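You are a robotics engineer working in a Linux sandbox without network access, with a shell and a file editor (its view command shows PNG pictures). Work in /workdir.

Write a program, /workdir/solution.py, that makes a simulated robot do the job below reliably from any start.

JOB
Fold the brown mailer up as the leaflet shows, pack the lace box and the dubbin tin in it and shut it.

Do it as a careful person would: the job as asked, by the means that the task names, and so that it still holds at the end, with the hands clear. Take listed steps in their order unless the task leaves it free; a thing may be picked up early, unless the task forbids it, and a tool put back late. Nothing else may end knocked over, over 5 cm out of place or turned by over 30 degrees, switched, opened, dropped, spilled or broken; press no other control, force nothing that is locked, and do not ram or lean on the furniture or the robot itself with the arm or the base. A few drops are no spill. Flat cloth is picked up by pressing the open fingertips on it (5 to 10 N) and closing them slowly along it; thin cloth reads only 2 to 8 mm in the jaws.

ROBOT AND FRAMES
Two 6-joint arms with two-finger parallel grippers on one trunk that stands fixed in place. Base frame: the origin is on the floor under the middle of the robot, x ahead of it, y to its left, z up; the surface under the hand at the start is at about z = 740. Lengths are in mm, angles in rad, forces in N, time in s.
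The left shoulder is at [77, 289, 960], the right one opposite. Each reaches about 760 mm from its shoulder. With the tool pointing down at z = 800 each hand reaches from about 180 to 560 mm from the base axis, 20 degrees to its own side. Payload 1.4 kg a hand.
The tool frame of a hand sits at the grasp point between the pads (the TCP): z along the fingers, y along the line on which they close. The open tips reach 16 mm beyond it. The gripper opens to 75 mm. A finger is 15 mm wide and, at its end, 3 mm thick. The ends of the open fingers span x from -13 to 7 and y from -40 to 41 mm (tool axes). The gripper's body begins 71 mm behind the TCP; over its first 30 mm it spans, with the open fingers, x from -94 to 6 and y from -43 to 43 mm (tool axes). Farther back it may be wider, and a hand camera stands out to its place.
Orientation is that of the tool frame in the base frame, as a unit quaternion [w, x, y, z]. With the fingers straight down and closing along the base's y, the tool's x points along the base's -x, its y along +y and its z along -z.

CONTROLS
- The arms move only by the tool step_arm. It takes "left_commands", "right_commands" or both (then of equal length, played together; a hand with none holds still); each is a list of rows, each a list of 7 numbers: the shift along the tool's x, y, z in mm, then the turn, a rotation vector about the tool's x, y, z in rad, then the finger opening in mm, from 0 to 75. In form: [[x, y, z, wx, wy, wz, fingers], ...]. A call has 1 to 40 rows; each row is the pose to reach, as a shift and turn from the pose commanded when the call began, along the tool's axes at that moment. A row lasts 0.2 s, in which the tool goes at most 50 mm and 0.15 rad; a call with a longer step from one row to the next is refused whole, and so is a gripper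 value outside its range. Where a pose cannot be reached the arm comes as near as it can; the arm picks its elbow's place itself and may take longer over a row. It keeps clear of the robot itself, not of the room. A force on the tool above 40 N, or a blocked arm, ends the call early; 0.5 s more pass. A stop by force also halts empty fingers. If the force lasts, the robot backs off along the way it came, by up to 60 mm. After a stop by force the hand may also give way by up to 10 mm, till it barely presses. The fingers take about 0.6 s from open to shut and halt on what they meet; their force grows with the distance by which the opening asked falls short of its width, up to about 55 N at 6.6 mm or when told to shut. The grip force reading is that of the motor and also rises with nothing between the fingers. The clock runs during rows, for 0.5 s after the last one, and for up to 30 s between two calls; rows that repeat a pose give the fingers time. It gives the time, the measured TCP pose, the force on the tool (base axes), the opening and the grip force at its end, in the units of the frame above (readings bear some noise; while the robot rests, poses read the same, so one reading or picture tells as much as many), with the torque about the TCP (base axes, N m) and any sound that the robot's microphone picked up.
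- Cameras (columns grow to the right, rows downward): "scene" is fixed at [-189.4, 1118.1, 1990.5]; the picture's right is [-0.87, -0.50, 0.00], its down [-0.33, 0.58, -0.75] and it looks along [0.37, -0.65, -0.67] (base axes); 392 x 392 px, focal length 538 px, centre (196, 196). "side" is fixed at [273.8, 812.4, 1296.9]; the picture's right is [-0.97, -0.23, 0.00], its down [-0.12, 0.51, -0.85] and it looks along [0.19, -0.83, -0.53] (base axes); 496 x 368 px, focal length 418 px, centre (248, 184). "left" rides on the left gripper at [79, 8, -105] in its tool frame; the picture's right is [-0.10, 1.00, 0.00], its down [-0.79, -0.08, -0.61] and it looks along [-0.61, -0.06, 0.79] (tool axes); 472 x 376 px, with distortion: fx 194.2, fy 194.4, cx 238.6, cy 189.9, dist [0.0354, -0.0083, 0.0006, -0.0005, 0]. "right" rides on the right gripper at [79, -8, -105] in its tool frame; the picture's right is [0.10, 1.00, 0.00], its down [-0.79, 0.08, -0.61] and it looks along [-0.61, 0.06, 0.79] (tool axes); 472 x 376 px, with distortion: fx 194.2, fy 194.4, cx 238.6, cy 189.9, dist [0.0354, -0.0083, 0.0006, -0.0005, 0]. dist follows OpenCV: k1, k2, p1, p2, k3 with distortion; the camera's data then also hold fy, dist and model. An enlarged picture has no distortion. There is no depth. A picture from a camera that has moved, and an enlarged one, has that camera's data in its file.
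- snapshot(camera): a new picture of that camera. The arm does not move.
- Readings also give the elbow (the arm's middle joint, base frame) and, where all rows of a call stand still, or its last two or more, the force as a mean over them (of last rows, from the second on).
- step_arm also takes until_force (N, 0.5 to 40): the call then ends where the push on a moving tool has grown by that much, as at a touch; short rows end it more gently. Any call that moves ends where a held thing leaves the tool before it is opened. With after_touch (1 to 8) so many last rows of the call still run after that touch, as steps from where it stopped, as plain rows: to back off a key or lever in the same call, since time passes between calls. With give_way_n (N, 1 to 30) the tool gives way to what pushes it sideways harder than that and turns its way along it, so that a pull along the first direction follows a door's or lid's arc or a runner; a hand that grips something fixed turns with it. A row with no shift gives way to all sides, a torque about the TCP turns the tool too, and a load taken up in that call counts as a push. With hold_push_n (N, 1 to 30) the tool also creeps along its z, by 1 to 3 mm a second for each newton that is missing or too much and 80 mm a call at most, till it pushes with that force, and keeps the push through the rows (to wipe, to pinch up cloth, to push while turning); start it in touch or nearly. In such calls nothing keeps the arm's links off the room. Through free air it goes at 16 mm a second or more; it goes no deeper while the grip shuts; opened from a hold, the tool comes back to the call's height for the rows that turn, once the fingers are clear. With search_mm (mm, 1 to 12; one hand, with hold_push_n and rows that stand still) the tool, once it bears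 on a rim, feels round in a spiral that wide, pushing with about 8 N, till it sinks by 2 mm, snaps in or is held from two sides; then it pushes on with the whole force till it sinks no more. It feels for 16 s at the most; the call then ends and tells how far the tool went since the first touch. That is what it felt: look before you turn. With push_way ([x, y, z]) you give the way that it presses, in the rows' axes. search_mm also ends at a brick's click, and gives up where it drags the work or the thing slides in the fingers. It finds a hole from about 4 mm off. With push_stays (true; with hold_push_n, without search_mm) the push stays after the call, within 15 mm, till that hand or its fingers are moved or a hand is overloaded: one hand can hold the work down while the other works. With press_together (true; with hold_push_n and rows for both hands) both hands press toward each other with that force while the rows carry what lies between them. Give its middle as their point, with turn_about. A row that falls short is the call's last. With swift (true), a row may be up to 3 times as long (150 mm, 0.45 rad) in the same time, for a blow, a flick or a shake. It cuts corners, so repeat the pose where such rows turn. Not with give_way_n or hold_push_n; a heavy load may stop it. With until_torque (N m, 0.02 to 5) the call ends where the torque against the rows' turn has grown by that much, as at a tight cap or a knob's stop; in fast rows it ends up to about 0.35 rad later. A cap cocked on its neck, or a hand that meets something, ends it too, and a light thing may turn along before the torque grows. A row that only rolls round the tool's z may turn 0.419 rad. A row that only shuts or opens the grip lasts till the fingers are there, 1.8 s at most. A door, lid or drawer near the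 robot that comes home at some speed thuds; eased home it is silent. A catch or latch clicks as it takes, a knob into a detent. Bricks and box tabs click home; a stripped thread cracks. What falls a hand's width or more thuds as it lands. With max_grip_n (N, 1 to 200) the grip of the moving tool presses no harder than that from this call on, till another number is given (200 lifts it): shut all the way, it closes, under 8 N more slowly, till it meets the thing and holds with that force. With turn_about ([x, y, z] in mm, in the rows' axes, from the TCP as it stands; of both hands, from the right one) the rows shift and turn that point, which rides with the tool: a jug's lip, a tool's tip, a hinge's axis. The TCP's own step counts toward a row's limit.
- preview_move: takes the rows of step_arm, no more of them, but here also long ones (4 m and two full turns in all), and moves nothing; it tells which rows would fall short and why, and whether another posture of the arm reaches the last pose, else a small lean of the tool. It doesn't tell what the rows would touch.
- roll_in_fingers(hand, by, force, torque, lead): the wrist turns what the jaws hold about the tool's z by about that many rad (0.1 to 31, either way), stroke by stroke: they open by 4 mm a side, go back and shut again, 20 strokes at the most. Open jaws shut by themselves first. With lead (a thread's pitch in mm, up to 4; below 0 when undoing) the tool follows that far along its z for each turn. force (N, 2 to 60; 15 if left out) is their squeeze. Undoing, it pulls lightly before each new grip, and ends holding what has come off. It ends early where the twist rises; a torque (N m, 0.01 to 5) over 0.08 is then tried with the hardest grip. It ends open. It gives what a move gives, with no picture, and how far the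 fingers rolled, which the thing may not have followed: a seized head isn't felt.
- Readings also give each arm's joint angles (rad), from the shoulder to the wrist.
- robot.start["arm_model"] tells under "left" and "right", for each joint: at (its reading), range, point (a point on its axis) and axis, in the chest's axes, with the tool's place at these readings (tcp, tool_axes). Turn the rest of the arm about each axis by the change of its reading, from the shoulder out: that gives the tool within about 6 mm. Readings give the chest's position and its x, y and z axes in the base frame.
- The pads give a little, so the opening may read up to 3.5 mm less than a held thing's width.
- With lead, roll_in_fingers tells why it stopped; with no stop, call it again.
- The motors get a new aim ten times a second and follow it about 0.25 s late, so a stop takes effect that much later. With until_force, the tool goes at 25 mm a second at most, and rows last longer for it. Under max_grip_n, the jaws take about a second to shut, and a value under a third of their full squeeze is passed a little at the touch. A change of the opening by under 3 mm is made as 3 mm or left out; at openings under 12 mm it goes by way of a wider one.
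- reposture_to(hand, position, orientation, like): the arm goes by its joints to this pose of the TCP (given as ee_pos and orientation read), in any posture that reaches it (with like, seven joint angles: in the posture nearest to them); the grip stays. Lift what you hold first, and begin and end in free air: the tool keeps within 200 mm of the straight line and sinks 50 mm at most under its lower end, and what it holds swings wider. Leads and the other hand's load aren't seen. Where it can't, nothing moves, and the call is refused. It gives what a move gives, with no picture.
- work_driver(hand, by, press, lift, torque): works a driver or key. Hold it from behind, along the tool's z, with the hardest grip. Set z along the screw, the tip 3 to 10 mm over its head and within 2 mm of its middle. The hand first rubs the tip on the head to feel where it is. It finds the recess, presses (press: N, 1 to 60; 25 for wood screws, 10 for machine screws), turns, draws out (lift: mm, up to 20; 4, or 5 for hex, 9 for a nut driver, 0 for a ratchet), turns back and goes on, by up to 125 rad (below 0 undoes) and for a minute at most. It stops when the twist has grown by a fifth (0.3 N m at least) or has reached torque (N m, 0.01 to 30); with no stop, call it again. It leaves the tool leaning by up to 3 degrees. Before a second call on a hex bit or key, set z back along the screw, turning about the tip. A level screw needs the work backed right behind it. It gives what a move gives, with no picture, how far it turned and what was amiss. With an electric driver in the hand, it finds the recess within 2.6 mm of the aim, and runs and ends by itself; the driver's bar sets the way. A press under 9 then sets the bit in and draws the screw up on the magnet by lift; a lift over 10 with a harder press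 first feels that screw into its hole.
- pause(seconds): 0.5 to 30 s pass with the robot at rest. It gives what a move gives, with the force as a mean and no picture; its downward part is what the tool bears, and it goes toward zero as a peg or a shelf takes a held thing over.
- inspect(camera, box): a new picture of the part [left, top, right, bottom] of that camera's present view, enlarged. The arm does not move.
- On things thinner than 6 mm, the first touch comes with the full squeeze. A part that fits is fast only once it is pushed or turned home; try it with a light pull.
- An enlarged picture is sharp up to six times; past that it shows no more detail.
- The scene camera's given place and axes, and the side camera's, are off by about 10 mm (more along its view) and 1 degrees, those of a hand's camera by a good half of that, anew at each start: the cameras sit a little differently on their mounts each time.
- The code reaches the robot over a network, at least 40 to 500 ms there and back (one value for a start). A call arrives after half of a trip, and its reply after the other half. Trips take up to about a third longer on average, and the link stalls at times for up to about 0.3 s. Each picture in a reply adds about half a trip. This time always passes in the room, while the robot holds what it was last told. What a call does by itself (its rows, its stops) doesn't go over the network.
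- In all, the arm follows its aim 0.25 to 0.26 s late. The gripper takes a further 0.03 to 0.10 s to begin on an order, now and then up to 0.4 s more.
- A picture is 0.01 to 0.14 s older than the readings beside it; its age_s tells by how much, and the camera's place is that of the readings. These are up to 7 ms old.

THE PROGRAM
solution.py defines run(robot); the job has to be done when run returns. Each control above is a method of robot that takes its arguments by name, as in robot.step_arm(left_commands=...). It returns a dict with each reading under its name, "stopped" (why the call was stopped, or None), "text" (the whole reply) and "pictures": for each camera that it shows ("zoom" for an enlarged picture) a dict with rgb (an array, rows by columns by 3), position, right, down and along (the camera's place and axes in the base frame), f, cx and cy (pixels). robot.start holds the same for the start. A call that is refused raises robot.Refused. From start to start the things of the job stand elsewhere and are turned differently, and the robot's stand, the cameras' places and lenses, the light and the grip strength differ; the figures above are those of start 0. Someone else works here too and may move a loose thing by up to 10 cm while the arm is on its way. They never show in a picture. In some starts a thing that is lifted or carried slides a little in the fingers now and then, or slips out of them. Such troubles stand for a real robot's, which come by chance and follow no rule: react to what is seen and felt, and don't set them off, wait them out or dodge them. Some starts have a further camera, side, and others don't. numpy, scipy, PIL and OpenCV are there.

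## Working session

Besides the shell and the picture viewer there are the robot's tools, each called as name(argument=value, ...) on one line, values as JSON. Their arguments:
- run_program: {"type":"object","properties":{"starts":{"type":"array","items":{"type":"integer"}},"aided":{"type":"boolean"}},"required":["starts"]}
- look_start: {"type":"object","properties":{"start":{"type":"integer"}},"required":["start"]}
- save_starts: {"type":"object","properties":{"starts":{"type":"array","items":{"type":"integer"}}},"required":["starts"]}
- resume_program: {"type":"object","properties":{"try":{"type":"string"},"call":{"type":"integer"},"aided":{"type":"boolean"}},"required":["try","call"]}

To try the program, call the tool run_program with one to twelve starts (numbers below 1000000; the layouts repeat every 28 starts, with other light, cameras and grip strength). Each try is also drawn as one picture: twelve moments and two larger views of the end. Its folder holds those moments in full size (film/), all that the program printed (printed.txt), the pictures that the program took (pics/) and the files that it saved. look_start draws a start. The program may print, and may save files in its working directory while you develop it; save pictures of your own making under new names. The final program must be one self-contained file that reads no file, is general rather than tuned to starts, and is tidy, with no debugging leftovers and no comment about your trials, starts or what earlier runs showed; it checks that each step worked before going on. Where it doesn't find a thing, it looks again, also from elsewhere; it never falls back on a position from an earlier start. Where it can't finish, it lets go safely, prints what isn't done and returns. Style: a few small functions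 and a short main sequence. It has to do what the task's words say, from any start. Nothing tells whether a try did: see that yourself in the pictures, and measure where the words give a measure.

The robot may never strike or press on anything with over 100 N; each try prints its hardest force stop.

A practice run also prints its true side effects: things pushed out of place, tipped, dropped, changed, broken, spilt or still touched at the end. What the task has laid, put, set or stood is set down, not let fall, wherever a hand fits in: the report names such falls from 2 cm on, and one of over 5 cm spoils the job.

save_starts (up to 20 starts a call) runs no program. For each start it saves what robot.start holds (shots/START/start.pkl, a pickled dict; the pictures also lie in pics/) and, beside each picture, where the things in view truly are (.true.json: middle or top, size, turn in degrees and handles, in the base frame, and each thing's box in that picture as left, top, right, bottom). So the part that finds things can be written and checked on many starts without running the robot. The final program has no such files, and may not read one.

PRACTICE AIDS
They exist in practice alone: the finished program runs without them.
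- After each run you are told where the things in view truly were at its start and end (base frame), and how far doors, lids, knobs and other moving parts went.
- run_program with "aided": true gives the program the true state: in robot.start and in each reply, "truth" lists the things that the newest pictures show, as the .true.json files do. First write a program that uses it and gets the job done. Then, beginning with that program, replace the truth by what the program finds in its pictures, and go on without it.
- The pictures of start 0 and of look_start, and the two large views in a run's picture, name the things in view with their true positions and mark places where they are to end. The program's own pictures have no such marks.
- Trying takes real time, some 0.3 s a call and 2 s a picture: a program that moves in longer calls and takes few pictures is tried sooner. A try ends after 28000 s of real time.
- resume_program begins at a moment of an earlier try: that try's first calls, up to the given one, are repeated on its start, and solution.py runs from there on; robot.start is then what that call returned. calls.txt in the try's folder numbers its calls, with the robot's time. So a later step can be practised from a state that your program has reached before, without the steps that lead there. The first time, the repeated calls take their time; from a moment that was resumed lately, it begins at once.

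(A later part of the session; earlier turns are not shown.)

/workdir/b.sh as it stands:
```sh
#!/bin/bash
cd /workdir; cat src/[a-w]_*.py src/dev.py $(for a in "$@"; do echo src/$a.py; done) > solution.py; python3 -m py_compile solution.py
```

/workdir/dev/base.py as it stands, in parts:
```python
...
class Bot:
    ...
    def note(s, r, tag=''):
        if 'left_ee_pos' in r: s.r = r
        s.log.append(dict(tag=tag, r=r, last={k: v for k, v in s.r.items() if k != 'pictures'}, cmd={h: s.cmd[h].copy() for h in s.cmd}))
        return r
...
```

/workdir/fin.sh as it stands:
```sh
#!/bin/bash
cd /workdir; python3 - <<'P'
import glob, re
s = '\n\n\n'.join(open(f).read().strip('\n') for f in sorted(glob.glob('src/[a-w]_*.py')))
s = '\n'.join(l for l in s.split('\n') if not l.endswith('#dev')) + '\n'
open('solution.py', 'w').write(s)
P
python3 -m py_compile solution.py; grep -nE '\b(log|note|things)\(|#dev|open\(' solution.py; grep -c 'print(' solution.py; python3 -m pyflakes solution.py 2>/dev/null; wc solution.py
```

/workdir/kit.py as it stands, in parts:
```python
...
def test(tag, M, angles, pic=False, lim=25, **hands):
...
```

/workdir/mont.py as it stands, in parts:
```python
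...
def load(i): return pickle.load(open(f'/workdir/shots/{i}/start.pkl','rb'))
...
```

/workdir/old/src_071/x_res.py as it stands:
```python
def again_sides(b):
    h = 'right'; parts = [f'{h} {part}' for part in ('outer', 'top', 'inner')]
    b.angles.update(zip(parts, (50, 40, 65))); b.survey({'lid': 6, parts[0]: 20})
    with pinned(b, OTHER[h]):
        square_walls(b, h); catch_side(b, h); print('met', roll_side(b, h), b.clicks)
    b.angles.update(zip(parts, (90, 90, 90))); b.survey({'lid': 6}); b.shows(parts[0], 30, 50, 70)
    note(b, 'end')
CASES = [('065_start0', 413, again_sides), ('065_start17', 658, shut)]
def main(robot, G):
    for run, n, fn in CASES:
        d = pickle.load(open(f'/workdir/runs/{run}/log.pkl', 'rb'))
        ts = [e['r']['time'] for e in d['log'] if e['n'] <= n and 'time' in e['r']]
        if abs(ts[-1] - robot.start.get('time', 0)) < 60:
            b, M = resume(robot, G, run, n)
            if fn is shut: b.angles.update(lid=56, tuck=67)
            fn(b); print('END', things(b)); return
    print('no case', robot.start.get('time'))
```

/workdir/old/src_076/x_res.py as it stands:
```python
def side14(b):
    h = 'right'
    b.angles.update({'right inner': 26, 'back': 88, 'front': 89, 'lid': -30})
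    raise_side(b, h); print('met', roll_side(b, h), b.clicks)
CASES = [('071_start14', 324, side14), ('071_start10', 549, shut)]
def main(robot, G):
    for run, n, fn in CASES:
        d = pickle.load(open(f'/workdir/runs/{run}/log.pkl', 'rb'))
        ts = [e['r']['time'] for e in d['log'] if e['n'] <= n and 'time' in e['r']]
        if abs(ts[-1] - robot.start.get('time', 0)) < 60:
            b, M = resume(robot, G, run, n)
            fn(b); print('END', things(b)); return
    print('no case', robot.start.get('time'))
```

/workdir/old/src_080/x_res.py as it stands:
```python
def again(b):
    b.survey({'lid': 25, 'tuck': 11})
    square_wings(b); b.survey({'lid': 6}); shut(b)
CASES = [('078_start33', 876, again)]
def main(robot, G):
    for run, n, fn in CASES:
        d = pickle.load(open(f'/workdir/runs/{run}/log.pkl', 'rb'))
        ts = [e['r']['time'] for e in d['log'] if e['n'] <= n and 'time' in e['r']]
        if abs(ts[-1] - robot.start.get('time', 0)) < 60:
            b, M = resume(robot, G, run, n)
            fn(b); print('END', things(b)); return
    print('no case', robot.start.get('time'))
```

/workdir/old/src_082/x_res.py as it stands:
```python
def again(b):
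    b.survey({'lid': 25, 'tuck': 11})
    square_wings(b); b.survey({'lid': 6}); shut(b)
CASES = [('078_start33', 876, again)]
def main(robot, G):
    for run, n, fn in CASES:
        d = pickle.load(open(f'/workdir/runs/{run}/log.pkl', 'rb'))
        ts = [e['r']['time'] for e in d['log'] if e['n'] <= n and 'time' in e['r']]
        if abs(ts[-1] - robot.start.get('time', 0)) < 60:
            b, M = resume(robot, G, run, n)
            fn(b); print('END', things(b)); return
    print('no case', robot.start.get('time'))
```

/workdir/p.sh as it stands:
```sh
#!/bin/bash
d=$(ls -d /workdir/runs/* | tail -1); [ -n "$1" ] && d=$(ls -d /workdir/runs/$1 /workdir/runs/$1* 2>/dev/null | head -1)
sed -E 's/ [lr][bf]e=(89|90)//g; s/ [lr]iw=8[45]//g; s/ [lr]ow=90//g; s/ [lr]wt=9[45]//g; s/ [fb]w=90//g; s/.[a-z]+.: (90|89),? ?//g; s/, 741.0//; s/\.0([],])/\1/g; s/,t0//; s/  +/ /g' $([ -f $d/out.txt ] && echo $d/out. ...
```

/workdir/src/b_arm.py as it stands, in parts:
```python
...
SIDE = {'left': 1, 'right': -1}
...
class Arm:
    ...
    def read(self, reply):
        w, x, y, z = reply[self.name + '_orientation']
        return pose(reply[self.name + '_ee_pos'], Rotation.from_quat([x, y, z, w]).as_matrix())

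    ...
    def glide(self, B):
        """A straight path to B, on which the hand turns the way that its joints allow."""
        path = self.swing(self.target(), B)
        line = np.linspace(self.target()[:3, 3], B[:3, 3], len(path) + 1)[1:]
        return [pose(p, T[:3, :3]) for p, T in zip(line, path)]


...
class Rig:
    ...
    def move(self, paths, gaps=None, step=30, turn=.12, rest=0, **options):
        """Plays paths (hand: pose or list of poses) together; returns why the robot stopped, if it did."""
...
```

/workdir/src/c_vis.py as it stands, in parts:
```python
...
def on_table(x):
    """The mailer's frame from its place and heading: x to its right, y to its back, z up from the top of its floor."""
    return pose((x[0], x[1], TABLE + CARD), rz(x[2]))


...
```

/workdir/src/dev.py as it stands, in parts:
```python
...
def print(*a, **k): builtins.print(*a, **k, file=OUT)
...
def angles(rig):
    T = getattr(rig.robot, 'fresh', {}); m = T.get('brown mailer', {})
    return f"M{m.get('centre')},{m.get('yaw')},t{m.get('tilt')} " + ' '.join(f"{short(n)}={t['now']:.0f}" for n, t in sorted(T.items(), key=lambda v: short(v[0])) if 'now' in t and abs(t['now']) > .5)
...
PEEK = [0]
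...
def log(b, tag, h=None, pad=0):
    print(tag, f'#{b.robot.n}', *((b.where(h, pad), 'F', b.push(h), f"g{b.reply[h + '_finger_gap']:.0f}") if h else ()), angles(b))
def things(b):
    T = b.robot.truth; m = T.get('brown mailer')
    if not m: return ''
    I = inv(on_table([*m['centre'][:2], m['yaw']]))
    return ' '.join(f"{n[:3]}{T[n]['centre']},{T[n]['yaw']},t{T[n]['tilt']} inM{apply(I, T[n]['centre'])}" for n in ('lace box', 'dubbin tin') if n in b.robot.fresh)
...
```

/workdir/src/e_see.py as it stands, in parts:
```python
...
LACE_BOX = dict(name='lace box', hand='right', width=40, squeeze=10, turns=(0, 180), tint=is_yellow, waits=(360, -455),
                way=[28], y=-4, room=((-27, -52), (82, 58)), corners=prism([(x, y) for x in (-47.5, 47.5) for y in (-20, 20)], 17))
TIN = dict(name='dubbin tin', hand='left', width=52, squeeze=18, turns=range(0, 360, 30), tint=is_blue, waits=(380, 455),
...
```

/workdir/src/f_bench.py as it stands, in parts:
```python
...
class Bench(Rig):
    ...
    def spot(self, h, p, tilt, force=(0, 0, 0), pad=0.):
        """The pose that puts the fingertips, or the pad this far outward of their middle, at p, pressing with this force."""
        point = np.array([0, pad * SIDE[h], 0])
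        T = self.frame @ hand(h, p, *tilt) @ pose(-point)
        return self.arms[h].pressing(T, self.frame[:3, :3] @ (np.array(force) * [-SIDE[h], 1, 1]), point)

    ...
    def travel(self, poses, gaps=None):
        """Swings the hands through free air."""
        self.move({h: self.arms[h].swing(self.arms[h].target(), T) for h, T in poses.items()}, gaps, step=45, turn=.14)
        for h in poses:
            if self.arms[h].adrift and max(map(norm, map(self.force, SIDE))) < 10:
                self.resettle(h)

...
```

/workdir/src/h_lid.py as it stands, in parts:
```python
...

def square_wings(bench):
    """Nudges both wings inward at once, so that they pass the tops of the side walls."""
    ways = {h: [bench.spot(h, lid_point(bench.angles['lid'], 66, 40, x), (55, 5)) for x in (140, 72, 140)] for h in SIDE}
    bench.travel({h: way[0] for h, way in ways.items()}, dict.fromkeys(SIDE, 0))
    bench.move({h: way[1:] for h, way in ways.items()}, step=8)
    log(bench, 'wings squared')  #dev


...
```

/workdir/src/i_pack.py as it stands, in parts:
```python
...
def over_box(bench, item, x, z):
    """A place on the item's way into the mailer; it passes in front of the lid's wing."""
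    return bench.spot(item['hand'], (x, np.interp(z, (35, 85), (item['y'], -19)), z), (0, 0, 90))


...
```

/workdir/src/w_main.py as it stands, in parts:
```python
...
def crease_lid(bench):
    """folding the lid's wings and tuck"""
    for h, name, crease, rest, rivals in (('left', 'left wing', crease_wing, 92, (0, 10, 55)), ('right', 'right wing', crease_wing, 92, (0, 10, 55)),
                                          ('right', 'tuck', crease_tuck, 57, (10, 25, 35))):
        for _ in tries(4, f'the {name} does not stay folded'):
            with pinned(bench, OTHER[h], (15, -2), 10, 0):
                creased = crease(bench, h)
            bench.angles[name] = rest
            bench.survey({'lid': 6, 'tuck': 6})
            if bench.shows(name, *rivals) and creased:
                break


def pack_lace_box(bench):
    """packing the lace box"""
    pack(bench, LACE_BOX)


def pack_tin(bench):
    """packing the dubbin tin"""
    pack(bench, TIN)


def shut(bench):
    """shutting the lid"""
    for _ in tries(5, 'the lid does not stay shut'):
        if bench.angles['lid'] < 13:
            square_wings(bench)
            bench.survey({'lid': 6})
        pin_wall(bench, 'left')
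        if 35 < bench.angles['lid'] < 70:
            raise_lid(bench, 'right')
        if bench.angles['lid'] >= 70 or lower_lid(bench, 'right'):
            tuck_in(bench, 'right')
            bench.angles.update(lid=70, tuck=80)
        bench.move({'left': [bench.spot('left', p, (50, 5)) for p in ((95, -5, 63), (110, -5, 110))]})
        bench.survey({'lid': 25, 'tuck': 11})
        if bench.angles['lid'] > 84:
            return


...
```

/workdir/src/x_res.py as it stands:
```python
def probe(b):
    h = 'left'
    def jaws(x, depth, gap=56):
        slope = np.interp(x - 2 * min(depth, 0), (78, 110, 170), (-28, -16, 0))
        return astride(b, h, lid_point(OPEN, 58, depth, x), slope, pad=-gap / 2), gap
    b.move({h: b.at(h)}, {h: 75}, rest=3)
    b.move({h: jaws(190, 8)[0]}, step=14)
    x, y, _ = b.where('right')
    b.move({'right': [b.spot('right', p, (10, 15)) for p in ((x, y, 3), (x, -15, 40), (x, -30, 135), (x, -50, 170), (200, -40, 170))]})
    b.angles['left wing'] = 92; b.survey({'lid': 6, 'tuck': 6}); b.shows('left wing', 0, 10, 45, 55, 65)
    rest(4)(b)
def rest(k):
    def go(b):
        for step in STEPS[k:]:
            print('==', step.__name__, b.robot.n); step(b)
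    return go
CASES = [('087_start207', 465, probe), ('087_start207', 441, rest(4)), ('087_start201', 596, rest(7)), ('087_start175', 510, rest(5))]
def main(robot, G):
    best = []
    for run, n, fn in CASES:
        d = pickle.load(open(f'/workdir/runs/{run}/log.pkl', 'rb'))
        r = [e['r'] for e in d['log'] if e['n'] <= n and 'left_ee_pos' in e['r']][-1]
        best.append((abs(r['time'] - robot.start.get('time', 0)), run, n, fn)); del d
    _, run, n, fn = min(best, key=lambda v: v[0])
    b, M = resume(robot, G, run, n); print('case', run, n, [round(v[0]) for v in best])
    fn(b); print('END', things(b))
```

```bash
cd /workdir; ./p.sh 089 | head -24 | cut -c1-150; echo; ./p.sh 090 | cut -c1-190 | head -42; ./p.sh 091 | head -6
```

```text
case 087_start207 465 [0, 34, 170, 8]
 survey [376.7 -4.7] -93.9 [('lid', -28), ('tuck', 0)] 0.02 #471 M[390, -15],-96 bw=91 fw=89 l=-30 llw=53 rlw=1 tf=9
 shows left wing [-2898 -2296 75 1 -18]
== crease_lid 471
pinched #474 [ 28. -58.9 38.8] F [ 1.1 -0. -3.4] g3 M[388, -15, 742],-96 bw=91 l=-30 llw=53 rlw=1 tf=9
 survey [372.7 -0.7] -90.8 [('lid', -28)] 0.03 #480 M[386, -12],-93 bw=91 l=-30 llw=53 rlw=1 tf=9
lead lag[0. 0. 0.] #493 [122.2 105.1 110.2] F [-0.5 1.3 -0.7] g56 M[386, -12],-93 l=-30 llw=53 rlw=1 tf=9
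lead lag[-1.4 -1. 2.1] #495 [110.1 90.1 115.8] F [-0. -2.2 0.4] g56 M[386, -12],-93 l=-30 llw=64 rlw=1 tf=9
lead lag[-1.4 -1. 2.1] #496 [ 95.1 76.7 118.5] F [-2. 2.3 -0. ] g48 M[386, -12],-93 l=-30 llw=86 rlw=1 tf=9
lead lag[ 0.5 -2.1 1.5] #498 [ 78.2 75.7 116.8] F [-0.9 2.2 -0.7] g48 M[386, -12],-93 l=-31 llw=108 rlw=1 tf=9
lead lag[-0.7 -3.7 4.2] #500 [ 70.2 73.6 116.4] F [-2.3 -0.1 1.8] g40 M[386, -12],-93 l=-27 llw=121 rlw=1 tf=9
lead lag[-0.7 -3.7 4.2] #501 [ 55.5 76.8 117.5] F [-1.7 -3.4 0.3] g34 M[386, -12],-93 bw=91 l=-25 llw=140 rlw=1 tf=9
pinched #502 [ 56.1 82.3 113.1] F [0.2 1.9 0.1] g15 M[386, -12],-92 l=-24 llw=162 rlw=1 tf=9
wing off #504 [189.9 77. 129. ] F [-0.4 -1.7 1.3] g48 M[386, -12],-92 l=-28 llw=94 rlw=1 tf=9
 survey [371.7 -2. ] -90.7 [('lid', -26), ('tuck', 3)] 0.02 #508 M[386, -12],-92 l=-28 llw=94 rlw=1 tf=9
 shows left wing [-1471 -866 -453]
lead lag[-0.7 6.8 7.5] #522 [121.4 102.6 108.3] F [-3. 0.1 1.6] g56 M[387, -11],-92 l=-26 llw=94 rlw=33 tf=9
lead lag[-7.4 3. 4.9] #525 [107.5 93.5 117.8] F [-1.2 -3. 0.1] g56 M[386, -11],-92 l=-23 llw=94 rlw=52 tf=9
lead lag[-3.7 3.3 3.5] #527 [ 94.1 76.2 118.9] F [-1.7 1.4 -0.2] g48 M[386, -11],-92 l=-23 llw=94 rlw=79 tf=9
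lead lag[-0.9 3.1 2.6] #529 [ 77.5 74.9 117.3] F [-2.2 3. -0.1] g48 M[386, -11],-92 l=-31 llw=94 rlw=103 tf=9
lead lag[-0.9 3.1 2.6] #530 [ 70.9 72.8 116.9] F [-2.7 -1.9 -0. ] g40 M[386, -11],-92 l=-28 llw=94 rlw=113 tf=9
lead lag[-0.9 3.1 2.6] #531 [ 55.5 74.2 118.6] F [-1.9 1.5 -0.6] g34 M[386, -11],-92 l=-26 llw=94 rlw=135 tf=9
pinched #532 [ 55.2 80.6 113.4] F [-1.2 2.4 0.8] g13 M[386, -11],-92 l=-26 llw=94 rlw=162 tf=9
wing off #534 [187.6 76.3 129.2] F [ 0.4 1. -0.2] g48 M[386, -11],-92 l=-30 llw=94 rlw=94 tf=9

case 087_start175 510 [9, 43, 162, 0]
== pack_lace_box 510
pick [ 348.6 -439.1] (array([ 351.5, -439.7]), 64) lac[360, -422, 748],-114 inM[433.8 -17.6 5. ] dub[357, 470, 749],160,t0 inM[-458.2 -5. 6. ] #514 M[370, 12],-89,t0 bw=89 l=-30 llw=93 rlw=9
lead lag[0. 0. 0.] #515 [436.5 -12.7 27.5] F [ 0.4 0.7 -0.8] g75 M[370, 12],-89 bw=89 l=-30 llw=93 rlw=93 tf=58
lead lag[0. 0. 0.] #516 [436.8 -11.2 1.9] F [ 0.3 -0.5 -0. ] g75 M[370, 12],-89 bw=89 l=-30 llw=93 rlw=93 tf=58
pick [ 351.5 -439.7] (array([ 397. , -503.7]), 66) lac[410, -485, 748],-113 inM[497.6 31.3 5. ] dub[357, 470, 749],160,t0 inM[-458.2 -5. 6. ] #521 M[370, 12],-89,t0 bw=89 l=-30 llw=93 rlw=93
pick [ 397. -503.7] (array([ 396.6, -502.8]), 65) lac[410, -485, 748],-113 inM[497.6 31.3 5. ] dub[357, 470, 749],160,t0 inM[-458.2 -5. 6. ] #523 M[370, 12],-89,t0 bw=89 l=-30 llw=93 rlw=93 
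lead lag[ 1.1 0.3 -1.2] #525 [498. 34.1 25.3] F [ 0.1 1.4 -0.1] g75 M[370, 12],-89 bw=89 l=-30 llw=93 rlw=93 tf=58
lead lag[ 1.1 0.3 -1.2] #526 [499. 35.5 1.8] F [-0.2 1. -0.3] g75 M[370, 12],-89 bw=89 l=-30 llw=93 rlw=93 tf=58
 survey [376.9 -3.4] -91.6 [] 0.01 #532 M[370, 12],-89 llw=93 rlw=93
seat 1.4197937282743283 False lac[350, -206, 833],90,t1 inM[217.6 -23.8 90. ] dub[357, 470, 749],160 inM[-458.2 -5. 6. ] #532 [215.2 -20.9 84.4] F [-0.2 -0.6 2.4] g39 M[370, 12],-89,t0 llw=9
 seen #534 [379.4 -4.1] -91.5 {} | true M[370, 12],-89 bw=89 l=-30 rlw=93
lead lag[ 1.7 -0.3 -1. ] #536 [ 27.2 -15.8 70. ] F [-1.2 1.9 -0.3] g39 M[370, 12],-89 bw=89 l=-30 rlw=93
lead lag[ 1.7 -0.3 -1. ] #537 [26.8 -4.4 32.5] F [-1.3 0.1 1. ] g39 M[370, 12],-89 bw=89 l=-30 rlw=93
lead lag[ 0.9 -0.4 -0.6] #539 [25.9 -3.9 11.8] F [-0.6 0.5 -0.2] g39 M[370, 12],-89 bw=89
 seen #544 [378.9 -5.1] -91.5 {} | true M[370, 12],-89 bw=89 l=-32 llw=90 rlw=93 tf=58
inside (array([20.5, 4.4, 0. ]), 180) lac[373, -9, 751],90 inM[21. 2.6 8. ] dub[357, 470, 749],160,t0 inM[-458.2 -5. 6. ] #544 M[370, 12],-89,t0 bw=89 l=-32 llw=90 rlw=93 tf=58
 survey [375.6 -4.5] -91.7 [] 0.04 #548 M[370, 12],-89 llw=90 rlw=93
lead lag[0. 0. 0.] #550 [19.7 3.1 30.3] F [ 0.1 0.2 -0.6] g54 M[370, 12],-89 bw=89 l=-32
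lead lag[-10.6 -11.2 -2.8] #553 [17.5 7.5 4.1] F [ 0.5 -1.2 -1.6] g54 M[370, 12],-89
lead lag[-0.1 -0. 2.1] #557 [31.3 -7. 10.9] F [ 0.3 1.3 -0.4] g39 M[370, 12],-89 l=-30
 seen #562 [378.1 -4.8] -91.2 {} | true M[370, 12],-89 l=-30 llw=93 rlw=93 tf=58
inside (array([34.1, -7.5, 0. ]), -180) lac[361, -22, 751],91 inM[33.8 -9.6 8. ] dub[357, 470, 749],160,t0 inM[-458.2 -5. 6. ] #562 M[370, 12],-89,t0 l=-30 llw=93 rlw=93 tf=58
 survey [376. -4.2] -91.5 [] 0.03 #566 M[370, 12],-89 llw=93 rlw=93
== pack_tin 566
pick [378. 456.4] (array([378.5, 455.3]), 0) lac[361, -22, 751],91 inM[33.8 -9.6 8. ] dub[357, 470, 749],160,t0 inM[-458.2 -5. 6. ] #570 M[370, 12],-89,t0 l=-30 llw=93 rlw=93 tf=58
lead lag[0. 0. 0.] #571 [458.8 -8.3 27.4] F [-0.3 0.1 -0.8] g75 M[370, 12],-89 l=-30 llw=93 rlw=93 tf=58
lead lag[-1.6 0.1 -1.3] #573 [458.6 -9.9 0.4] F [-0.9 0.5 -0.2] g75 M[370, 12],-89 l=-30 llw=93 rlw=93 tf=58
 survey [375.2 -7.5] -91.3 [] 0.05 #578 M[370, 12],-89 llw=93 rlw=93
seat -3.2634012850159877 False lac[361, -22, 751],91 inM[33.8 -9.6 8. ] dub[347, 223, 831],39,t0 inM[-211.4 -19.3 88. ] #578 [216.2 -16.9 83.5] F [-0.5 0.2 0.7] g51 M[370, 12],-89,t0 llw=93 
 seen #580 [379.8 -3.8] -91.3 {} | true M[370, 12],-89 l=-30 llw=93 rlw=93
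lead lag[ 0.9 1. -0.9] #582 [ 58.8 -13.4 70.5] F [ 1. 0.5 -1. ] g51 M[370, 12],-89 l=-30 llw=93 rlw=93
lead lag[ 0.9 1. -0.9] #583 [60.4 -0.4 32. ] F [-0.7 0.6 0.3] g51 M[370, 12],-89 l=-30 llw=93 rlw=93
lead lag[ 1. 0.2 -0.4] #585 [59.9 0.2 11.6] F [-1.3 1.6 0.2] g51 M[370, 12],-89 l=-30 llw=93 rlw=93
lead lag[ 1. 0.2 -0.4] #586 [48.5 2.5 10.9] F [-1.1 1. -0.9] g51 M[370, 12],-89 l=-30 llw=93
 seen #591 [377.9 -2.5] -91.3 {} | true M[370, 12],-89 l=-30 llw=93 rlw=93 tf=58
inside (array([-49.2, 7.3, 0. ]), 91) lac[361, -22, 751],91 inM[33.8 -9.6 8. ] dub[373, 61, 752],39,t0 inM[-48.9 3.9 9. ] #591 M[370, 12],-89,t0 l=-30 llw=93 rlw=93 tf=58
 survey [375. -3.5] -91.1 [] 0.07 #595 M[370, 12],-89 llw=93 rlw=93
== shut 595
wings squared #597 M[370, 12],-89 llw=93 rlw=93
 survey [375.1 -3.6] -91.3 [('lid', -32)] 0.05 #600 M[370, 12],-89 llw=93 rlw=93
nudged #602 [101. -0.7 46. ] F [-0.6 -1.4 0.5] g0 M[370, 7],-89 l=-32 llw=93 rlw=93
case 087_start201 596 [171, 205, 0, 162]
== shut 596
wings squared #598 M[394, -5],-89 llw=90 rlw=94
 survey [375.1 -6.7] -89.2 [('lid', -29)] 0.03 #601 M[394, -5],-89 llw=90 rlw=94
nudged #603 [101. -1.6 46.6] F [-1.4 1.5 -1.5] g0 M[395, -9],-89 bw=89 l=-30 llw=90 rlw=94
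lid -20 #619 [ 52.5 96.8 143.9] F [ 0.2 -2.8 -0. ] g0 M[394, -9],-89 bw=91 l=-14 llw=90 rlw=94 tf=57
```

```bash
cd /workdir; for f in runs/0{76,82,83,87}*/out.txt; do grep -m1 "^inside" $f | sed -E 's/.*array\(\[ *([-0-9.]+) *, *([-0-9.]+).*\]\), (-?[0-9]+)\) lac[^i]*inM\[([^]]*)\].*/\1 \2 \3 | \4/' | cut -c1-50; done | sort -n | awk '{printf "%s; ", $0}' | tr -s ' '; echo; for f in runs/0{76,82,83,87}*/out.txt; do grep -c "^inside" $f; done | sort | uniq -c; for f in runs/0{76,82,83,87}*/out.txt; do grep -m1 "^nudged" $f | grep -oE "llw=[0-9]+|rlw=[0-9]+" | tr '\n' ' '; done
```

```text
18.9 4.8 179 | 18.9 3.3 8. ; 20.6 2.8 180 | 20. 2. 8.; 20.6 8.9 179 | 19.7 7.7 8. ; 20.7 4. 180 | 21.1 3.3 8. ; 20.7 8.1 180 | 20.9 7.4 8. ; 20.8 4.9 179 | 21.1 3.6 8. ; 20.9 4.4 179 | 19.9 3.7 8. ; 20.9 9.1 179 | 20.9 8.4 8. ; 21.2 2. 180 | 22. 0.6 8. ; 21.2 5.2 179 | 21. 4. 8.; 21.2 8.9 179 | 21. 8. 8.; 21.4 4.9 179 | 21. 4. 8.; 21.5 3.6 -180 | 21. 2.6 8. ; 21.6 4.3 179 | 21. 4. 8.; 21.7 2.6 180 | 21. 2.6 8. ; 21.7 3.1 180 | 21. 2. 8.; 21.7 4.2 179 | 21.1 3.6 8. ; 21.8 5. 180 | 21.1 4.6 8. ; 21.9 7.3 179 | 22.1 6.6 8. ; 22.2 3.1 180 | 22. 1.4 8. ; 22.3 4.3 180 | 22. 3. 8.; 22.3 9.5 179 | 21.9 8.4 8. ; 22.4 2.7 179 | 21. 2. 8.; 22.5 3.7 180 | 21.9 3.4 8. ; 22.7 2.5 -180 | 23. 1.4 8. ; 22.8 1.8 180 | 22. 1.6 8. ; 23.3 0.9 179 | 23. 0. 8.; 23.4 5.1 180 | 23.2 4.2 8. ; 23.4 8.5 180 | 22.1 7.6 8. ; 24.2 1.7 179 | 24. 0.6 8. ; 24.3 6.5 180 | 24. 6. 8.; 24.5 2.2 176 | 24. 0.8 8. ; 24.5 2.3 179 | 24. 1.6 8. ; 26.2 5.8 179 | 26.1 4.5 8. ; 26.5 -2.4 179 | 26. -3. 8.; 27. 1.1 179 | 27.1 0.6 8. ; 27.8 5.1 180 | 27.1 3.5 8. ; 27.9 -0.2 179 | 28. 0. 8.; 28.2 -3.3 179 | 28. -5. 8.; 28.5 -3.8 179 | 28.2 -5. 8. ; 29.1 -3.4 179 | 28. -5. 8.; 30.6 -4.8 179 | 29.9 -5.5 8. ; 31.2 -3.7 179 | 31. -4. 8.;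 
      3 0
     38 2
      5 3
```

```bash
cd /workdir; python3 - <<'E'
def sub(f,a,b):
    s=open(f).read(); assert s.count(a)>=1,(f,a,s.count(a)); open(f,'w').write(s.replace(a,b))
sub('src/w_main.py',"(0, 10, 55)","(0, 10, 45)")
sub('src/e_see.py',"way=[28], y=-4, room=((-27, -52)","way=[30], y=-4, room=((-29, -52)")
sub('src/h_lid.py','''def square_wings(bench):''','''def push_back(bench, h):
    """Turns the pinned mailer back to where it stood before a wing caught on a side wall and dragged it round."""
    way = [bench.spot(h, p, (15, 15, 90)) for p in ((150, -125, 140), (35, -125, 110), (35, -125, 42), (35, -66, 42), (35, -90, 110), (200, -90, 140))]
    bench.travel({h: way[0]}, {h: 0})
    bench.move({h: way[1:]}, step=14)
    log(bench, 'pushed back', h)  #dev


def square_wings(bench):''')
sub('src/w_main.py','''            bench.angles.update(lid=70, tuck=80)
''','''            bench.angles.update(lid=70, tuck=80)
        else:
            push_back(bench, 'right')
''')
E
cat > /tmp/k.py <<'E'
exec(open('/workdir/kit.py').read())
ang={'front':90,'back':90,'lid':5,'tuck':57,**{f'{h} {p}':90 for h in SIDE for p in ('outer','top','inner','wing','front ear','back ear')}}
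for x in (356,376,396):
  for p in ((150, -125, 140), (35, -125, 110), (35, -125, 42), (35, -66, 42), (35, -90, 110), (200, -90, 140)):
    test(f'{x} {p}', on_table([x,0,-90]), ang, right=(p,(15,15,90),0), left=((92,0,61),(50,5),0))
E
python3 /tmp/k.py
```

```text
356 (150, -125, 140) l0.72 r0.58 lfinger-left top=9 lfinger-left outer=9 lfinger-left inner=14 lfinger-left wing=15 lfinger-left back ear=19 lfinger-left front ear=21
356 (35, -125, 110) l0.72 r0.84 lfinger-left top=9 lfinger-left outer=9 lfinger-left inner=14 lfinger-left wing=15 lfinger-left back ear=19 lfinger-left front ear=21
356 (35, -125, 42) l0.72 r0.71 lfinger-left top=9 lfinger-left outer=9 lfinger-left inner=14 lfinger-left wing=15 lfinger-left back ear=19 lfinger-left front ear=21
356 (35, -66, 42) l0.72 r0.83 rfinger-front=5 lfinger-left top=9 lfinger-left outer=9 lfinger-left inner=14 lfinger-left wing=15 lfinger-left back ear=19
356 (35, -90, 110) l0.72 r0.90 lfinger-left top=9 lfinger-left outer=9 lfinger-left inner=14 lfinger-left wing=15 lfinger-left back ear=19 lfinger-left front ear=21
356 (200, -90, 140) l0.72 r0.57 lfinger-left top=9 lfinger-left outer=9 lfinger-left inner=14 lfinger-left wing=15 lfinger-left back ear=19 lfinger-left front ear=21
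376 (150, -125, 140) l0.71 r0.62 lfinger-left top=9 lfinger-left outer=9 lfinger-left inner=14 lfinger-left wing=15 lfinger-left back ear=19 lfinger-left front ear=21
376 (35, -125, 110) l0.71 r0.87 lfinger-left top=9 lfinger-left outer=9 lfinger-left inner=14 lfinger-left wing=15 lfinger-left back ear=19 lfinger-left front ear=21
376 (35, -125, 42) l0.71 r0.75 lfinger-left top=9 lfinger-left outer=9 lfinger-left inner=14 lfinger-left wing=15 lfinger-left back ear=19 lfinger-left front ear=21
376 (35, -66, 42) l0.71 r0.89 rfinger-front=5 lfinger-left top=9 lfinger-left outer=9 lfinger-left inner=14 lfinger-left wing=15 lfinger-left back ear=19
376 (35, -90, 110) l0.71 r0.94 lfinger-left top=9 lfinger-left outer=9 lfinger-left inner=14 lfinger-left wing=15 lfinger-left back ear=19 lfinger-left front ear=21
376 (200, -90, 140) l0.71 r0.62 lfinger-left top=9 lfinger-left outer=9 lfinger-left inner=14 lfinger-left wing=15 lfinger-left back ear=19 lfinger-left front ear=21
396 (150, -125, 140) l0.71 r0.66 lfinger-left top=9 lfinger-left outer=9 lfinger-left inner=14 lfinger-left wing=15 lfinger-left back ear=19 lfinger-left front ear=21
396 (35, -125, 110) l0.71 r0.91 lfinger-left top=9 lfinger-left outer=9 lfinger-left inner=14 lfinger-left wing=15 lfinger-left back ear=19 lfinger-left front ear=21
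396 (35, -125, 42) l0.71 r0.79 lfinger-left top=9 lfinger-left outer=9 lfinger-left inner=14 lfinger-left wing=15 lfinger-left back ear=19 lfinger-left front ear=21
396 (35, -66, 42) l0.71 r0.94 rfinger-front=5 lfinger-left top=9 lfinger-left outer=9 lfinger-left inner=14 lfinger-left wing=15 lfinger-left back ear=19
396 (35, -90, 110) l0.71 r0.99 lfinger-left top=9 lfinger-left outer=9 lfinger-left inner=14 lfinger-left wing=15 lfinger-left back ear=19 lfinger-left front ear=21
396 (200, -90, 140) l0.71 r0.67 lfinger-left top=9 lfinger-left outer=9 lfinger-left inner=14 lfinger-left wing=15 lfinger-left back ear=19 lfinger-left front ear=21
```

```bash
cd /workdir; for f in runs/0{65,71,76,82,83,87}*/out.txt; do n=$(sed -n '/== pack_lace/,/== shut/p' $f | grep -E "^(STOP|inside|seat|pick)" | sed -E 's/^(STOP [0-9]+).*(held thing|force).*/[\2]/; s/^inside None.*/NONE/; s/^(inside|seat|pick).*/\1/' | tr '\n' ' '); [ "$n" != "pick seat inside pick seat inside " ] && [ -n "$n" ] && echo "$(echo $f | cut -d/ -f2) $n"; done; python3 - <<'E'
s=open('/workdir/src/x_res.py').read()
s=s.replace("CASES = [","""def jam(b):
    global square_wings
    real = square_wings
    def once(b):
        global square_wings
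        square_wings = real
    square_wings = once; shut(b)
CASES = [""").replace("('087_start201', 596, rest(7))","('087_start201', 596, jam)")
open('/workdir/src/x_res.py','w').write(s)
E
./b.sh x_res
```

```text
065_start9 pick seat inside inside pick seat inside 
071_start20 pick pick pick seat inside pick seat inside 
071_start23 pick seat inside pick pick seat inside 
076_start38 pick seat inside inside pick seat inside 
082_start100 pick seat inside inside pick seat inside 
082_start101 pick seat inside inside pick seat inside 
083_start117 pick pick pick seat inside pick [held thing] NONE pick pick seat inside 
083_start121 pick seat inside inside pick seat inside 
087_start175 pick pick pick 
```

resume_program(try="087_start201", call=596, aided=true)

```text
start 201: the program ran to its end; ended at 1180 s after 91 calls; force stops 0; side effects: none; picture: runs/092_start201/film.png
truly, at the start (base frame, mm): brown mailer middle [285.0, 86.0, 741.0], turned -88.0 degrees; lace box middle [510.0, -161.0, 748.0], turned -46.0 degrees; brown mailer inside top [289.0, 86.0, 743.0], turned -88.0 degrees; dubbin tin middle [515.0, 395.0, 749.0], turned 150.0 degrees; brown mailer left back ear middle [371.0, 209.0, 741.0], turned to 0.0 degrees (shut 90.0, open 0.0); brown mailer left inner wall middle [279.0, 285.0, 741.0], turned to 0.0 degrees (shut 90.0, open 0.0); brown mailer left wall top middle [280.0, 250.0, 741.0], turned to 0.0 degrees (shut 90.0, open 0.0); brown mailer left outer wall middle [281.0, 216.0, 741.0], turned to -0.0 degrees (shut 90.0, open 0.0); brown mailer left lid wing middle [462.0, 201.0, 741.0], turned to 0.0 degrees (shut 90.0, open 0.0); brown mailer left front ear middle [192.0, 204.0, 741.0], turned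 to -0.0 degrees (shut 90.0, open 0.0); brown mailer back wall middle [375.0, 88.0, 741.0], turned to -0.0 degrees (shut 90.0, open 0.0); brown mailer lid middle [464.0, 90.0, 741.0], turned to -0.0 degrees (shut 90.0, open 0.0); brown mailer front wall middle [194.0, 83.0, 741.0], turned to 0.0 degrees (shut 90.0, open 0.0); brown mailer tuck flap middle [549.0, 93.0, 741.0], turned to -0.0 degrees (shut 90.0, open 0.0); brown mailer right inner wall middle [290.0, -113.0, 741.0], turned to 0.0 degrees (shut 90.0, open 0.0); brown mailer right back ear middle [377.0, -33.0, 741.0], turned to 0.0 degrees (shut 90.0, open 0.0)
truly, at the end (base frame, mm): brown mailer middle [378.0, -11.0, 741.0], turned -95.0 degrees; lace box middle [379.0, -36.0, 751.0], turned 86.0 degrees; brown mailer left wall top middle [386.0, 84.0, 804.0], turned to 94.6 degrees (shut 90.0, open 0.0); brown mailer right wall top middle [370.0, -106.0, 804.0], turned to 94.3 degrees (shut 90.0, open 0.0); brown mailer left outer wall middle [386.0, 87.0, 773.0], turned to 89.6 degrees (shut 90.0, open 0.0); brown mailer right outer wall middle [370.0, -109.0, 773.0], turned to 89.6 degrees (shut 90.0, open 0.0); brown mailer left lid wing middle [386.0, 76.0, 779.0], turned to 89.6 degrees (shut 90.0, open 0.0); brown mailer left inner wall middle [386.0, 80.0, 773.0], turned to 84.7 degrees (shut 90.0, open 0.0); brown mailer right inner wall middle [370.0, -102.0, 773.0], turned to 85.1 degrees (shut 90.0, open 0.0); brown mailer right lid wing middle [371.0, -96.0, 779.0], turned to 93.8 degrees (shut 90.0, open 0.0); brown mailer lid middle [378.0, -11.0, 802.0], turned to 91.1 degrees (shut 90.0, open 0.0); brown mailer front wall middle [319.0, -6.0, 773.0], turned to 89.2 degrees (shut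 90.0, open 0.0); brown mailer tuck flap middle [322.0, -6.0, 772.0], turned to 88.5 degrees (shut 90.0, open 0.0); brown mailer back wall middle [436.0, -16.0, 773.0], turned to 91.2 degrees (shut 90.0, open 0.0); mailer leaflet middle [747.0, 81.0, 873.0], turned -84.0 degrees
truly, parts that move: brown mailer left back ear turns from 90 (shut) to 0 (open) degrees: 0 at the start, 0 to 89.6 on the way, 89.5 at the end; brown mailer left inner wall turns from 90 (shut) to 0 (open) degrees: 0 at the start, 0 to 84.7 on the way, 84.7 at the end; brown mailer left wall top turns from 90 (shut) to 0 (open) degrees: 0 at the start, 0 to 94.7 on the way, 94.6 at the end; brown mailer left outer wall turns from 90 (shut) to 0 (open) degrees: -0 at the start, -0 to 90.1 on the way, 89.6 at the end; brown mailer left lid wing turns from 90 (shut) to 0 (open) degrees: 0 at the start, 0 to 89.7 on the way, 89.6 at the end; brown mailer left front ear turns from 90 (shut) to 0 (open) degrees: -0 at the start, -0 to 89.5 on the way, 89.5 at the end; brown mailer back wall turns from 90 (shut) to 0 (open) degrees: -0 at the start, -0 to 91.2 on the way, 91.2 at the end; brown mailer lid turns from 90 (shut) to 0 (open) degrees: -0 at the start, -28.6 to 91.1 on the way, 91.1 at the end
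off #683 [-17.  -59.  145.1] F [ 0.  -0.5 -0.5] g70 M[379.0, -11.0, 741.0],-95.0,t0 bw=91 fw=89 l=91 liw=85 llw=90 low=90 lwt=95 riw=85 rlw=94 row=90 
  survey [359.5 -12.5] -95.3 [('lid', 115), ('tuck', 60)] 0.04 #687 M[378.0, -11.0, 741.0],-95.0,t0 bw=91 fw=89 l=91 liw=85 llw=90 low=90 lwt=95 riw=8
END lac[379.0, -36.0, 751.0],86.0,t0 inM[24.8  3.2  8. ]
```

```bash
cd /workdir; ./p.sh 092 | sed -n 7,18p | cut -c1-140; ./p.sh 083_start117 | sed -n '/== pack_tin/,/== shut/p' | cut -c1-200 | head -16; cp -r src old/src_092
```

```text
lid 30 #620 [ 50.7 22. 143.9] F [ 0.6 -2.9 -0.6] g0 M[394, -8],-89 l=28 llw=85 rlw=94 tf=57
lid 45 #621 [ 50.2 5.6 133.3] F [-0.7 -3.4 -1.5] g0 M[381, -9],-95 l=30 llw=84 rlw=94 tf=57
lid 60 #622 [ 50. -10.3 114.2] F [-0.3 -4.4 -1.3] g0 M[362, -7],-105 l=30 llw=84 rlw=94 tf=57
let go #623 [130.5 21.2 156.9] F [ 0.2 0.4 -0. ] g0 M[362, -7],-105 bw=91 l=4 llw=84 rlw=94 tf=57
half 8 [ -2.1 -30.1 0. 0. 0. -16.3] #625 M[362, -7],-105 bw=91 l=4 llw=84 rlw=94 tf=57
pushed back #627 [200.8 -89.5 139.6] F [ 1. -0.8 -0.1] g0 M[379, -9],-95 fw=91 l=4 llw=84 rlw=94 tf=57
 survey [360.4 -11.3] -95.5 [('lid', 6), ('tuck', 56)] 0.04 #631 M[379, -9],-95 fw=91 l=4 llw=84 rlw=94 tf=57
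wings squared #633 M[379, -9],-95 llw=90 rlw=94 tf=57
 survey [360. -9.5] -95.1 [('lid', 3)] 0.04 #636 M[379, -9],-95 fw=91 llw=90 rlw=94 tf=57
nudged #638 [101. 0.1 45.8] F [-0.3 -1.6 -0. ] g0 M[379, -11],-95 fw=91 llw=90 rlw=94 tf=57
lid -20 #654 [ 50.9 94.1 145.1] F [-0.2 -1.1 0.2] g0 M[379, -11],-95 fw=91 llw=90 rlw=94 tf=57
lid 0 #655 [ 50.6 64.7 152.6] F [-0.2 -2.6 0.8] g0 M[379, -11],-95 fw=91 l=2 llw=90 rlw=94 tf=57
== pack_tin 597 1091 cpu 30
pick [380.7 457.1] (array([378.5, 454.8]), 0) lac[394, -34, 751],91 inM[22. 1.6 8. ] dub[400, 455, 749],179,t0 inM[-466.8 16.1 6. ] #601 M[392, -12],-89,t0 bw=89 l=-28 llw=92 rlw=93 tf=58
lead lag[-1.6 1.5 0.1] #604 [469.3 5.7 24.2] F [-1.4 -1.4 0.6] g75 M[392, -12],-89 bw=89 l=-28 llw=92 rlw=93 tf=58
lead lag[-1.6 1.5 0.1] #605 [468.4 4.3 1.3] F [-0.1 0.2 -0.2] g75 M[392, -12],-89 bw=89 l=-28 llw=92 rlw=93 tf=58
STOP 608 stopped in row 5 (left hand): the held thing left the tool; the commanded pose is now the measured one
 seen #613 [377.5 -12.3] -89.5 {} | true M[392, -12],-89 l=-28 llw=92 rlw=93 tf=58
inside None lac[394, -34, 751],91 inM[22. 1.6 8. ] dub[401, 415, 749],162,t0 inM[-426.8 16.5 6. ] #613 M[392, -12],-89,t0 l=-28 llw=92 rlw=93 tf=58
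 survey [373.8 -11.7] -88.8 [] 0.02 #619 M[392, -12],-89 llw=92 rlw=93
pick [380.2 416.5] (array([380.9, 415.9]), 0) lac[394, -34, 751],91 inM[22. 1.6 8. ] dub[401, 415, 749],162,t0 inM[-426.8 16.5 6. ] #623 M[392, -12],-89,t0 bw=89 l=-28 llw=92 rlw=93 tf=58
lead lag[0. 0. 0.] #624 [426.8 15.9 27.6] F [-0. 0.2 -0.8] g75 M[392, -12],-89 bw=89 l=-28 llw=92 rlw=93 tf=58
lead lag[0. 0. 0.] #625 [427.9 16.1 2.6] F [-0.5 0.6 -0.9] g75 M[392, -12],-89 bw=89 l=-28 llw=92 rlw=93 tf=58
pick [380.5 455.7] (array([377.7, 455.6]), 0) lac[394, -34, 751],91 inM[22. 1.6 8. ] dub[399, 456, 749],133,t0 inM[-467.8 15.2 6. ] #635 M[392, -12],-89,t0 bw=89 l=-28 llw=92 rlw=93 tf=58
lead lag[0. 0. 0.] #636 [468.3 13.4 27.5] F [-0.8 0.1 0.7] g75 M[392, -12],-89 bw=89 l=-28 llw=92 rlw=93 tf=58
lead lag[0. 0. 0.] #637 [467.3 14.1 2.2] F [ 0.6 -0.4 -0.8] g75 M[392, -12],-89 bw=89 l=-28 llw=92 rlw=93 tf=58
seat -0.681634490500187 False lac[394, -34, 751],91 inM[22. 1.6 8. ] dub[365, 205, 828],14,t1 inM[-217.4 -23.2 85. ] #641 [215.2 -20. 83.6] F [ 0.6 -0.7 0.5] g50 M[392, -12],-89,t0 llw=92 rlw=93
 seen #643 [376.8 -14.1] -89.4 {} | true M[392, -12],-89 bw=89 l=-28 llw=92 rlw=93
```

```bash
cd /workdir; python3 - <<'E'
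s=open('/workdir/src/x_res.py').read()
a=s.index('def probe'); b=s.index('def rest(')
s=s[:a]+s[b:]
a=s.index('def jam'); b=s.index('def main(')
s=s[:a]+'''def lose(b):
    global carry_over
    import json
    todo = json.load(open('/workdir/cache/todo.json')); case = todo.pop(0); json.dump(todo, open('/workdir/cache/todo.json', 'w'))
    print('lose', case); real = carry_over
    def fake(b, item):
        if item['name'] not in case: return real(b, item)
        h = item['hand']; x, z = case.pop(item['name'])
        b.move({h: b.arms[h].glide(over_box(b, item, 260, 13)) + [over_box(b, item, 215, 85), over_box(b, item, x, 85), over_box(b, item, x, z)]}, step=20, rest=1)
        b.move({}, {h: item['width'] + 5}, rest=3); PEEK[0] = 160; note(b, 'lost ' + things(b)); PEEK[0] = 0
    carry_over = fake
    try: pack_lace_box(b); pack_tin(b)
    except Failed as e: print('FAILED', e)
    PEEK[0] = 160; note(b, 'end')
CASES = [('087_start201', 540, lose)]
'''+s[b:]
open('/workdir/src/x_res.py','w').write(s)
import json
json.dump([{'lace box':(125,85),'dubbin tin':(120,85)},{'lace box':(75,85),'dubbin tin':(85,85)},{'lace box':(30,70),'dubbin tin':(57,70)}],open('/workdir/cache/todo.json','w'))
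E
./b.sh x_res
```

```text
(no output)
```

resume_program(try="087_start201", call=540, aided=true)

```text
start 201: the program ran to its end; ended at 1088 s after 73 calls; force stops 0; side effects: lace box was let fall 4 cm into its place; picture: runs/093_start201/film.png
truly, at the start (base frame, mm): brown mailer middle [285.0, 86.0, 741.0], turned -88.0 degrees; lace box middle [510.0, -161.0, 748.0], turned -46.0 degrees; brown mailer inside top [289.0, 86.0, 743.0], turned -88.0 degrees; dubbin tin middle [515.0, 395.0, 749.0], turned 150.0 degrees; brown mailer left back ear middle [371.0, 209.0, 741.0], turned to 0.0 degrees (shut 90.0, open 0.0); brown mailer left inner wall middle [279.0, 285.0, 741.0], turned to 0.0 degrees (shut 90.0, open 0.0); brown mailer left wall top middle [280.0, 250.0, 741.0], turned to 0.0 degrees (shut 90.0, open 0.0); brown mailer left outer wall middle [281.0, 216.0, 741.0], turned to -0.0 degrees (shut 90.0, open 0.0); brown mailer left lid wing middle [462.0, 201.0, 741.0], turned to 0.0 degrees (shut 90.0, open 0.0); brown mailer left front ear middle [192.0, 204.0, 741.0], turned to -0.0 degrees (shut 90.0, open 0.0); brown mailer back wall middle [375.0, 88.0, 741.0], turned to -0.0 degrees (shut 90.0, open 0.0); brown mailer lid middle [464.0, 90.0, 741.0], turned to -0.0 degrees (shut 90.0, open 0.0); brown mailer front wall middle [194.0, 83.0, 741.0], turned to 0.0 degrees (shut 90.0, open 0.0); brown mailer tuck flap middle [549.0, 93.0, 741.0], turned to -0.0 degrees (shut 90.0, open 0.0); brown mailer right inner wall middle [290.0, -113.0, 741.0], turned to 0.0 degrees (shut 90.0, open 0.0); brown mailer right back ear middle [377.0, -33.0, 741.0], turned to 0.0 degrees (shut 90.0, open 0.0)
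truly, at the end (base frame, mm): brown mailer middle [394.0, -5.0, 741.0], turned -89.0 degrees; lace box middle [378.0, -134.0, 782.0], turned 91.0 degrees; brown mailer inside top [398.0, -5.0, 743.0], turned -89.0 degrees; dubbin tin middle [401.0, 456.0, 749.0], turned 179.0 degrees; brown mailer left wall top middle [393.0, 90.0, 804.0], turned to 94.6 degrees (shut 90.0, open 0.0); brown mailer left lid wing middle [458.0, 83.0, 867.0], turned to 89.5 degrees (shut 90.0, open 0.0); brown mailer left outer wall middle [393.0, 93.0, 773.0], turned to 89.6 degrees (shut 90.0, open 0.0); brown mailer left front ear middle [360.0, 89.0, 772.0], turned to 89.5 degrees (shut 90.0, open 0.0); brown mailer left inner wall middle [393.0, 86.0, 773.0], turned to 84.7 degrees (shut 90.0, open 0.0); brown mailer left back ear middle [426.0, 91.0, 772.0], turned to 89.5 degrees (shut 90.0, open 0.0); brown mailer right lid wing middle [462.0, -89.0, 867.0], turned to 93.9 degrees (shut 90.0, open 0.0); brown mailer front wall middle [335.0, -6.0, 773.0], turned to 89.5 degrees (shut 90.0, open 0.0); brown mailer lid middle [480.0, -4.0, 856.0], turned to -26.7 degrees (shut 90.0, open 0.0); brown mailer tuck flap middle [493.0, -3.0, 931.0], turned to 57.5 degrees (shut 90.0, open 0.0); brown mailer right wall top middle [396.0, -100.0, 804.0], turned to 94.4 degrees (shut 90.0, open 0.0); brown mailer back wall middle [454.0, -4.0, 773.0], turned to 89.3 degrees (shut 90.0, open 0.0)
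truly, parts that move: brown mailer left back ear turns from 90 (shut) to 0 (open) degrees: 0 at the start, -63.2 to 148.8 on the way, 89.5 at the end; brown mailer left inner wall turns from 90 (shut) to 0 (open) degrees: 0 at the start, -0.5 to 102.6 on the way, 84.7 at the end; brown mailer left wall top turns from 90 (shut) to 0 (open) degrees: 0 at the start, -0.5 to 99 on the way, 94.6 at the end; brown mailer left outer wall turns from 90 (shut) to 0 (open) degrees: -0 at the start, -0 to 90.4 on the way, 89.6 at the end; brown mailer left lid wing turns from 90 (shut) to 0 (open) degrees: 0 at the start, -5 to 159.5 on the way, 89.5 at the end; brown mailer left front ear turns from 90 (shut) to 0 (open) degrees: -0 at the start, -69.2 to 151.3 on the way, 89.5 at the end; brown mailer back wall turns from 90 (shut) to 0 (open) degrees: -0 at the start, -0 to 156.4 on the way, 89.3 at the end; brown mailer lid turns from 90 (shut) to 0 (open) degrees: -0 at the start, -59.2 to 9.9 on the way, -26.7 at the end
FAILED the lace box could not be picked up
end #613 M[394.0, -5.0, 741.0],-89.0,t0 bw=89 fw=90 l=-27 lbe=90 lfe=90 liw=85 llw=90 low=90 lwt=95 rlw=94 rwt=94 tf=58
END lac[378.0, -134.0, 782.0],91.0,t51 inM[128.7 -18.2  39. ] dub[401.0, 456.0, 749.0],179.0,t0 inM[-460.8   15.     6. ]
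```

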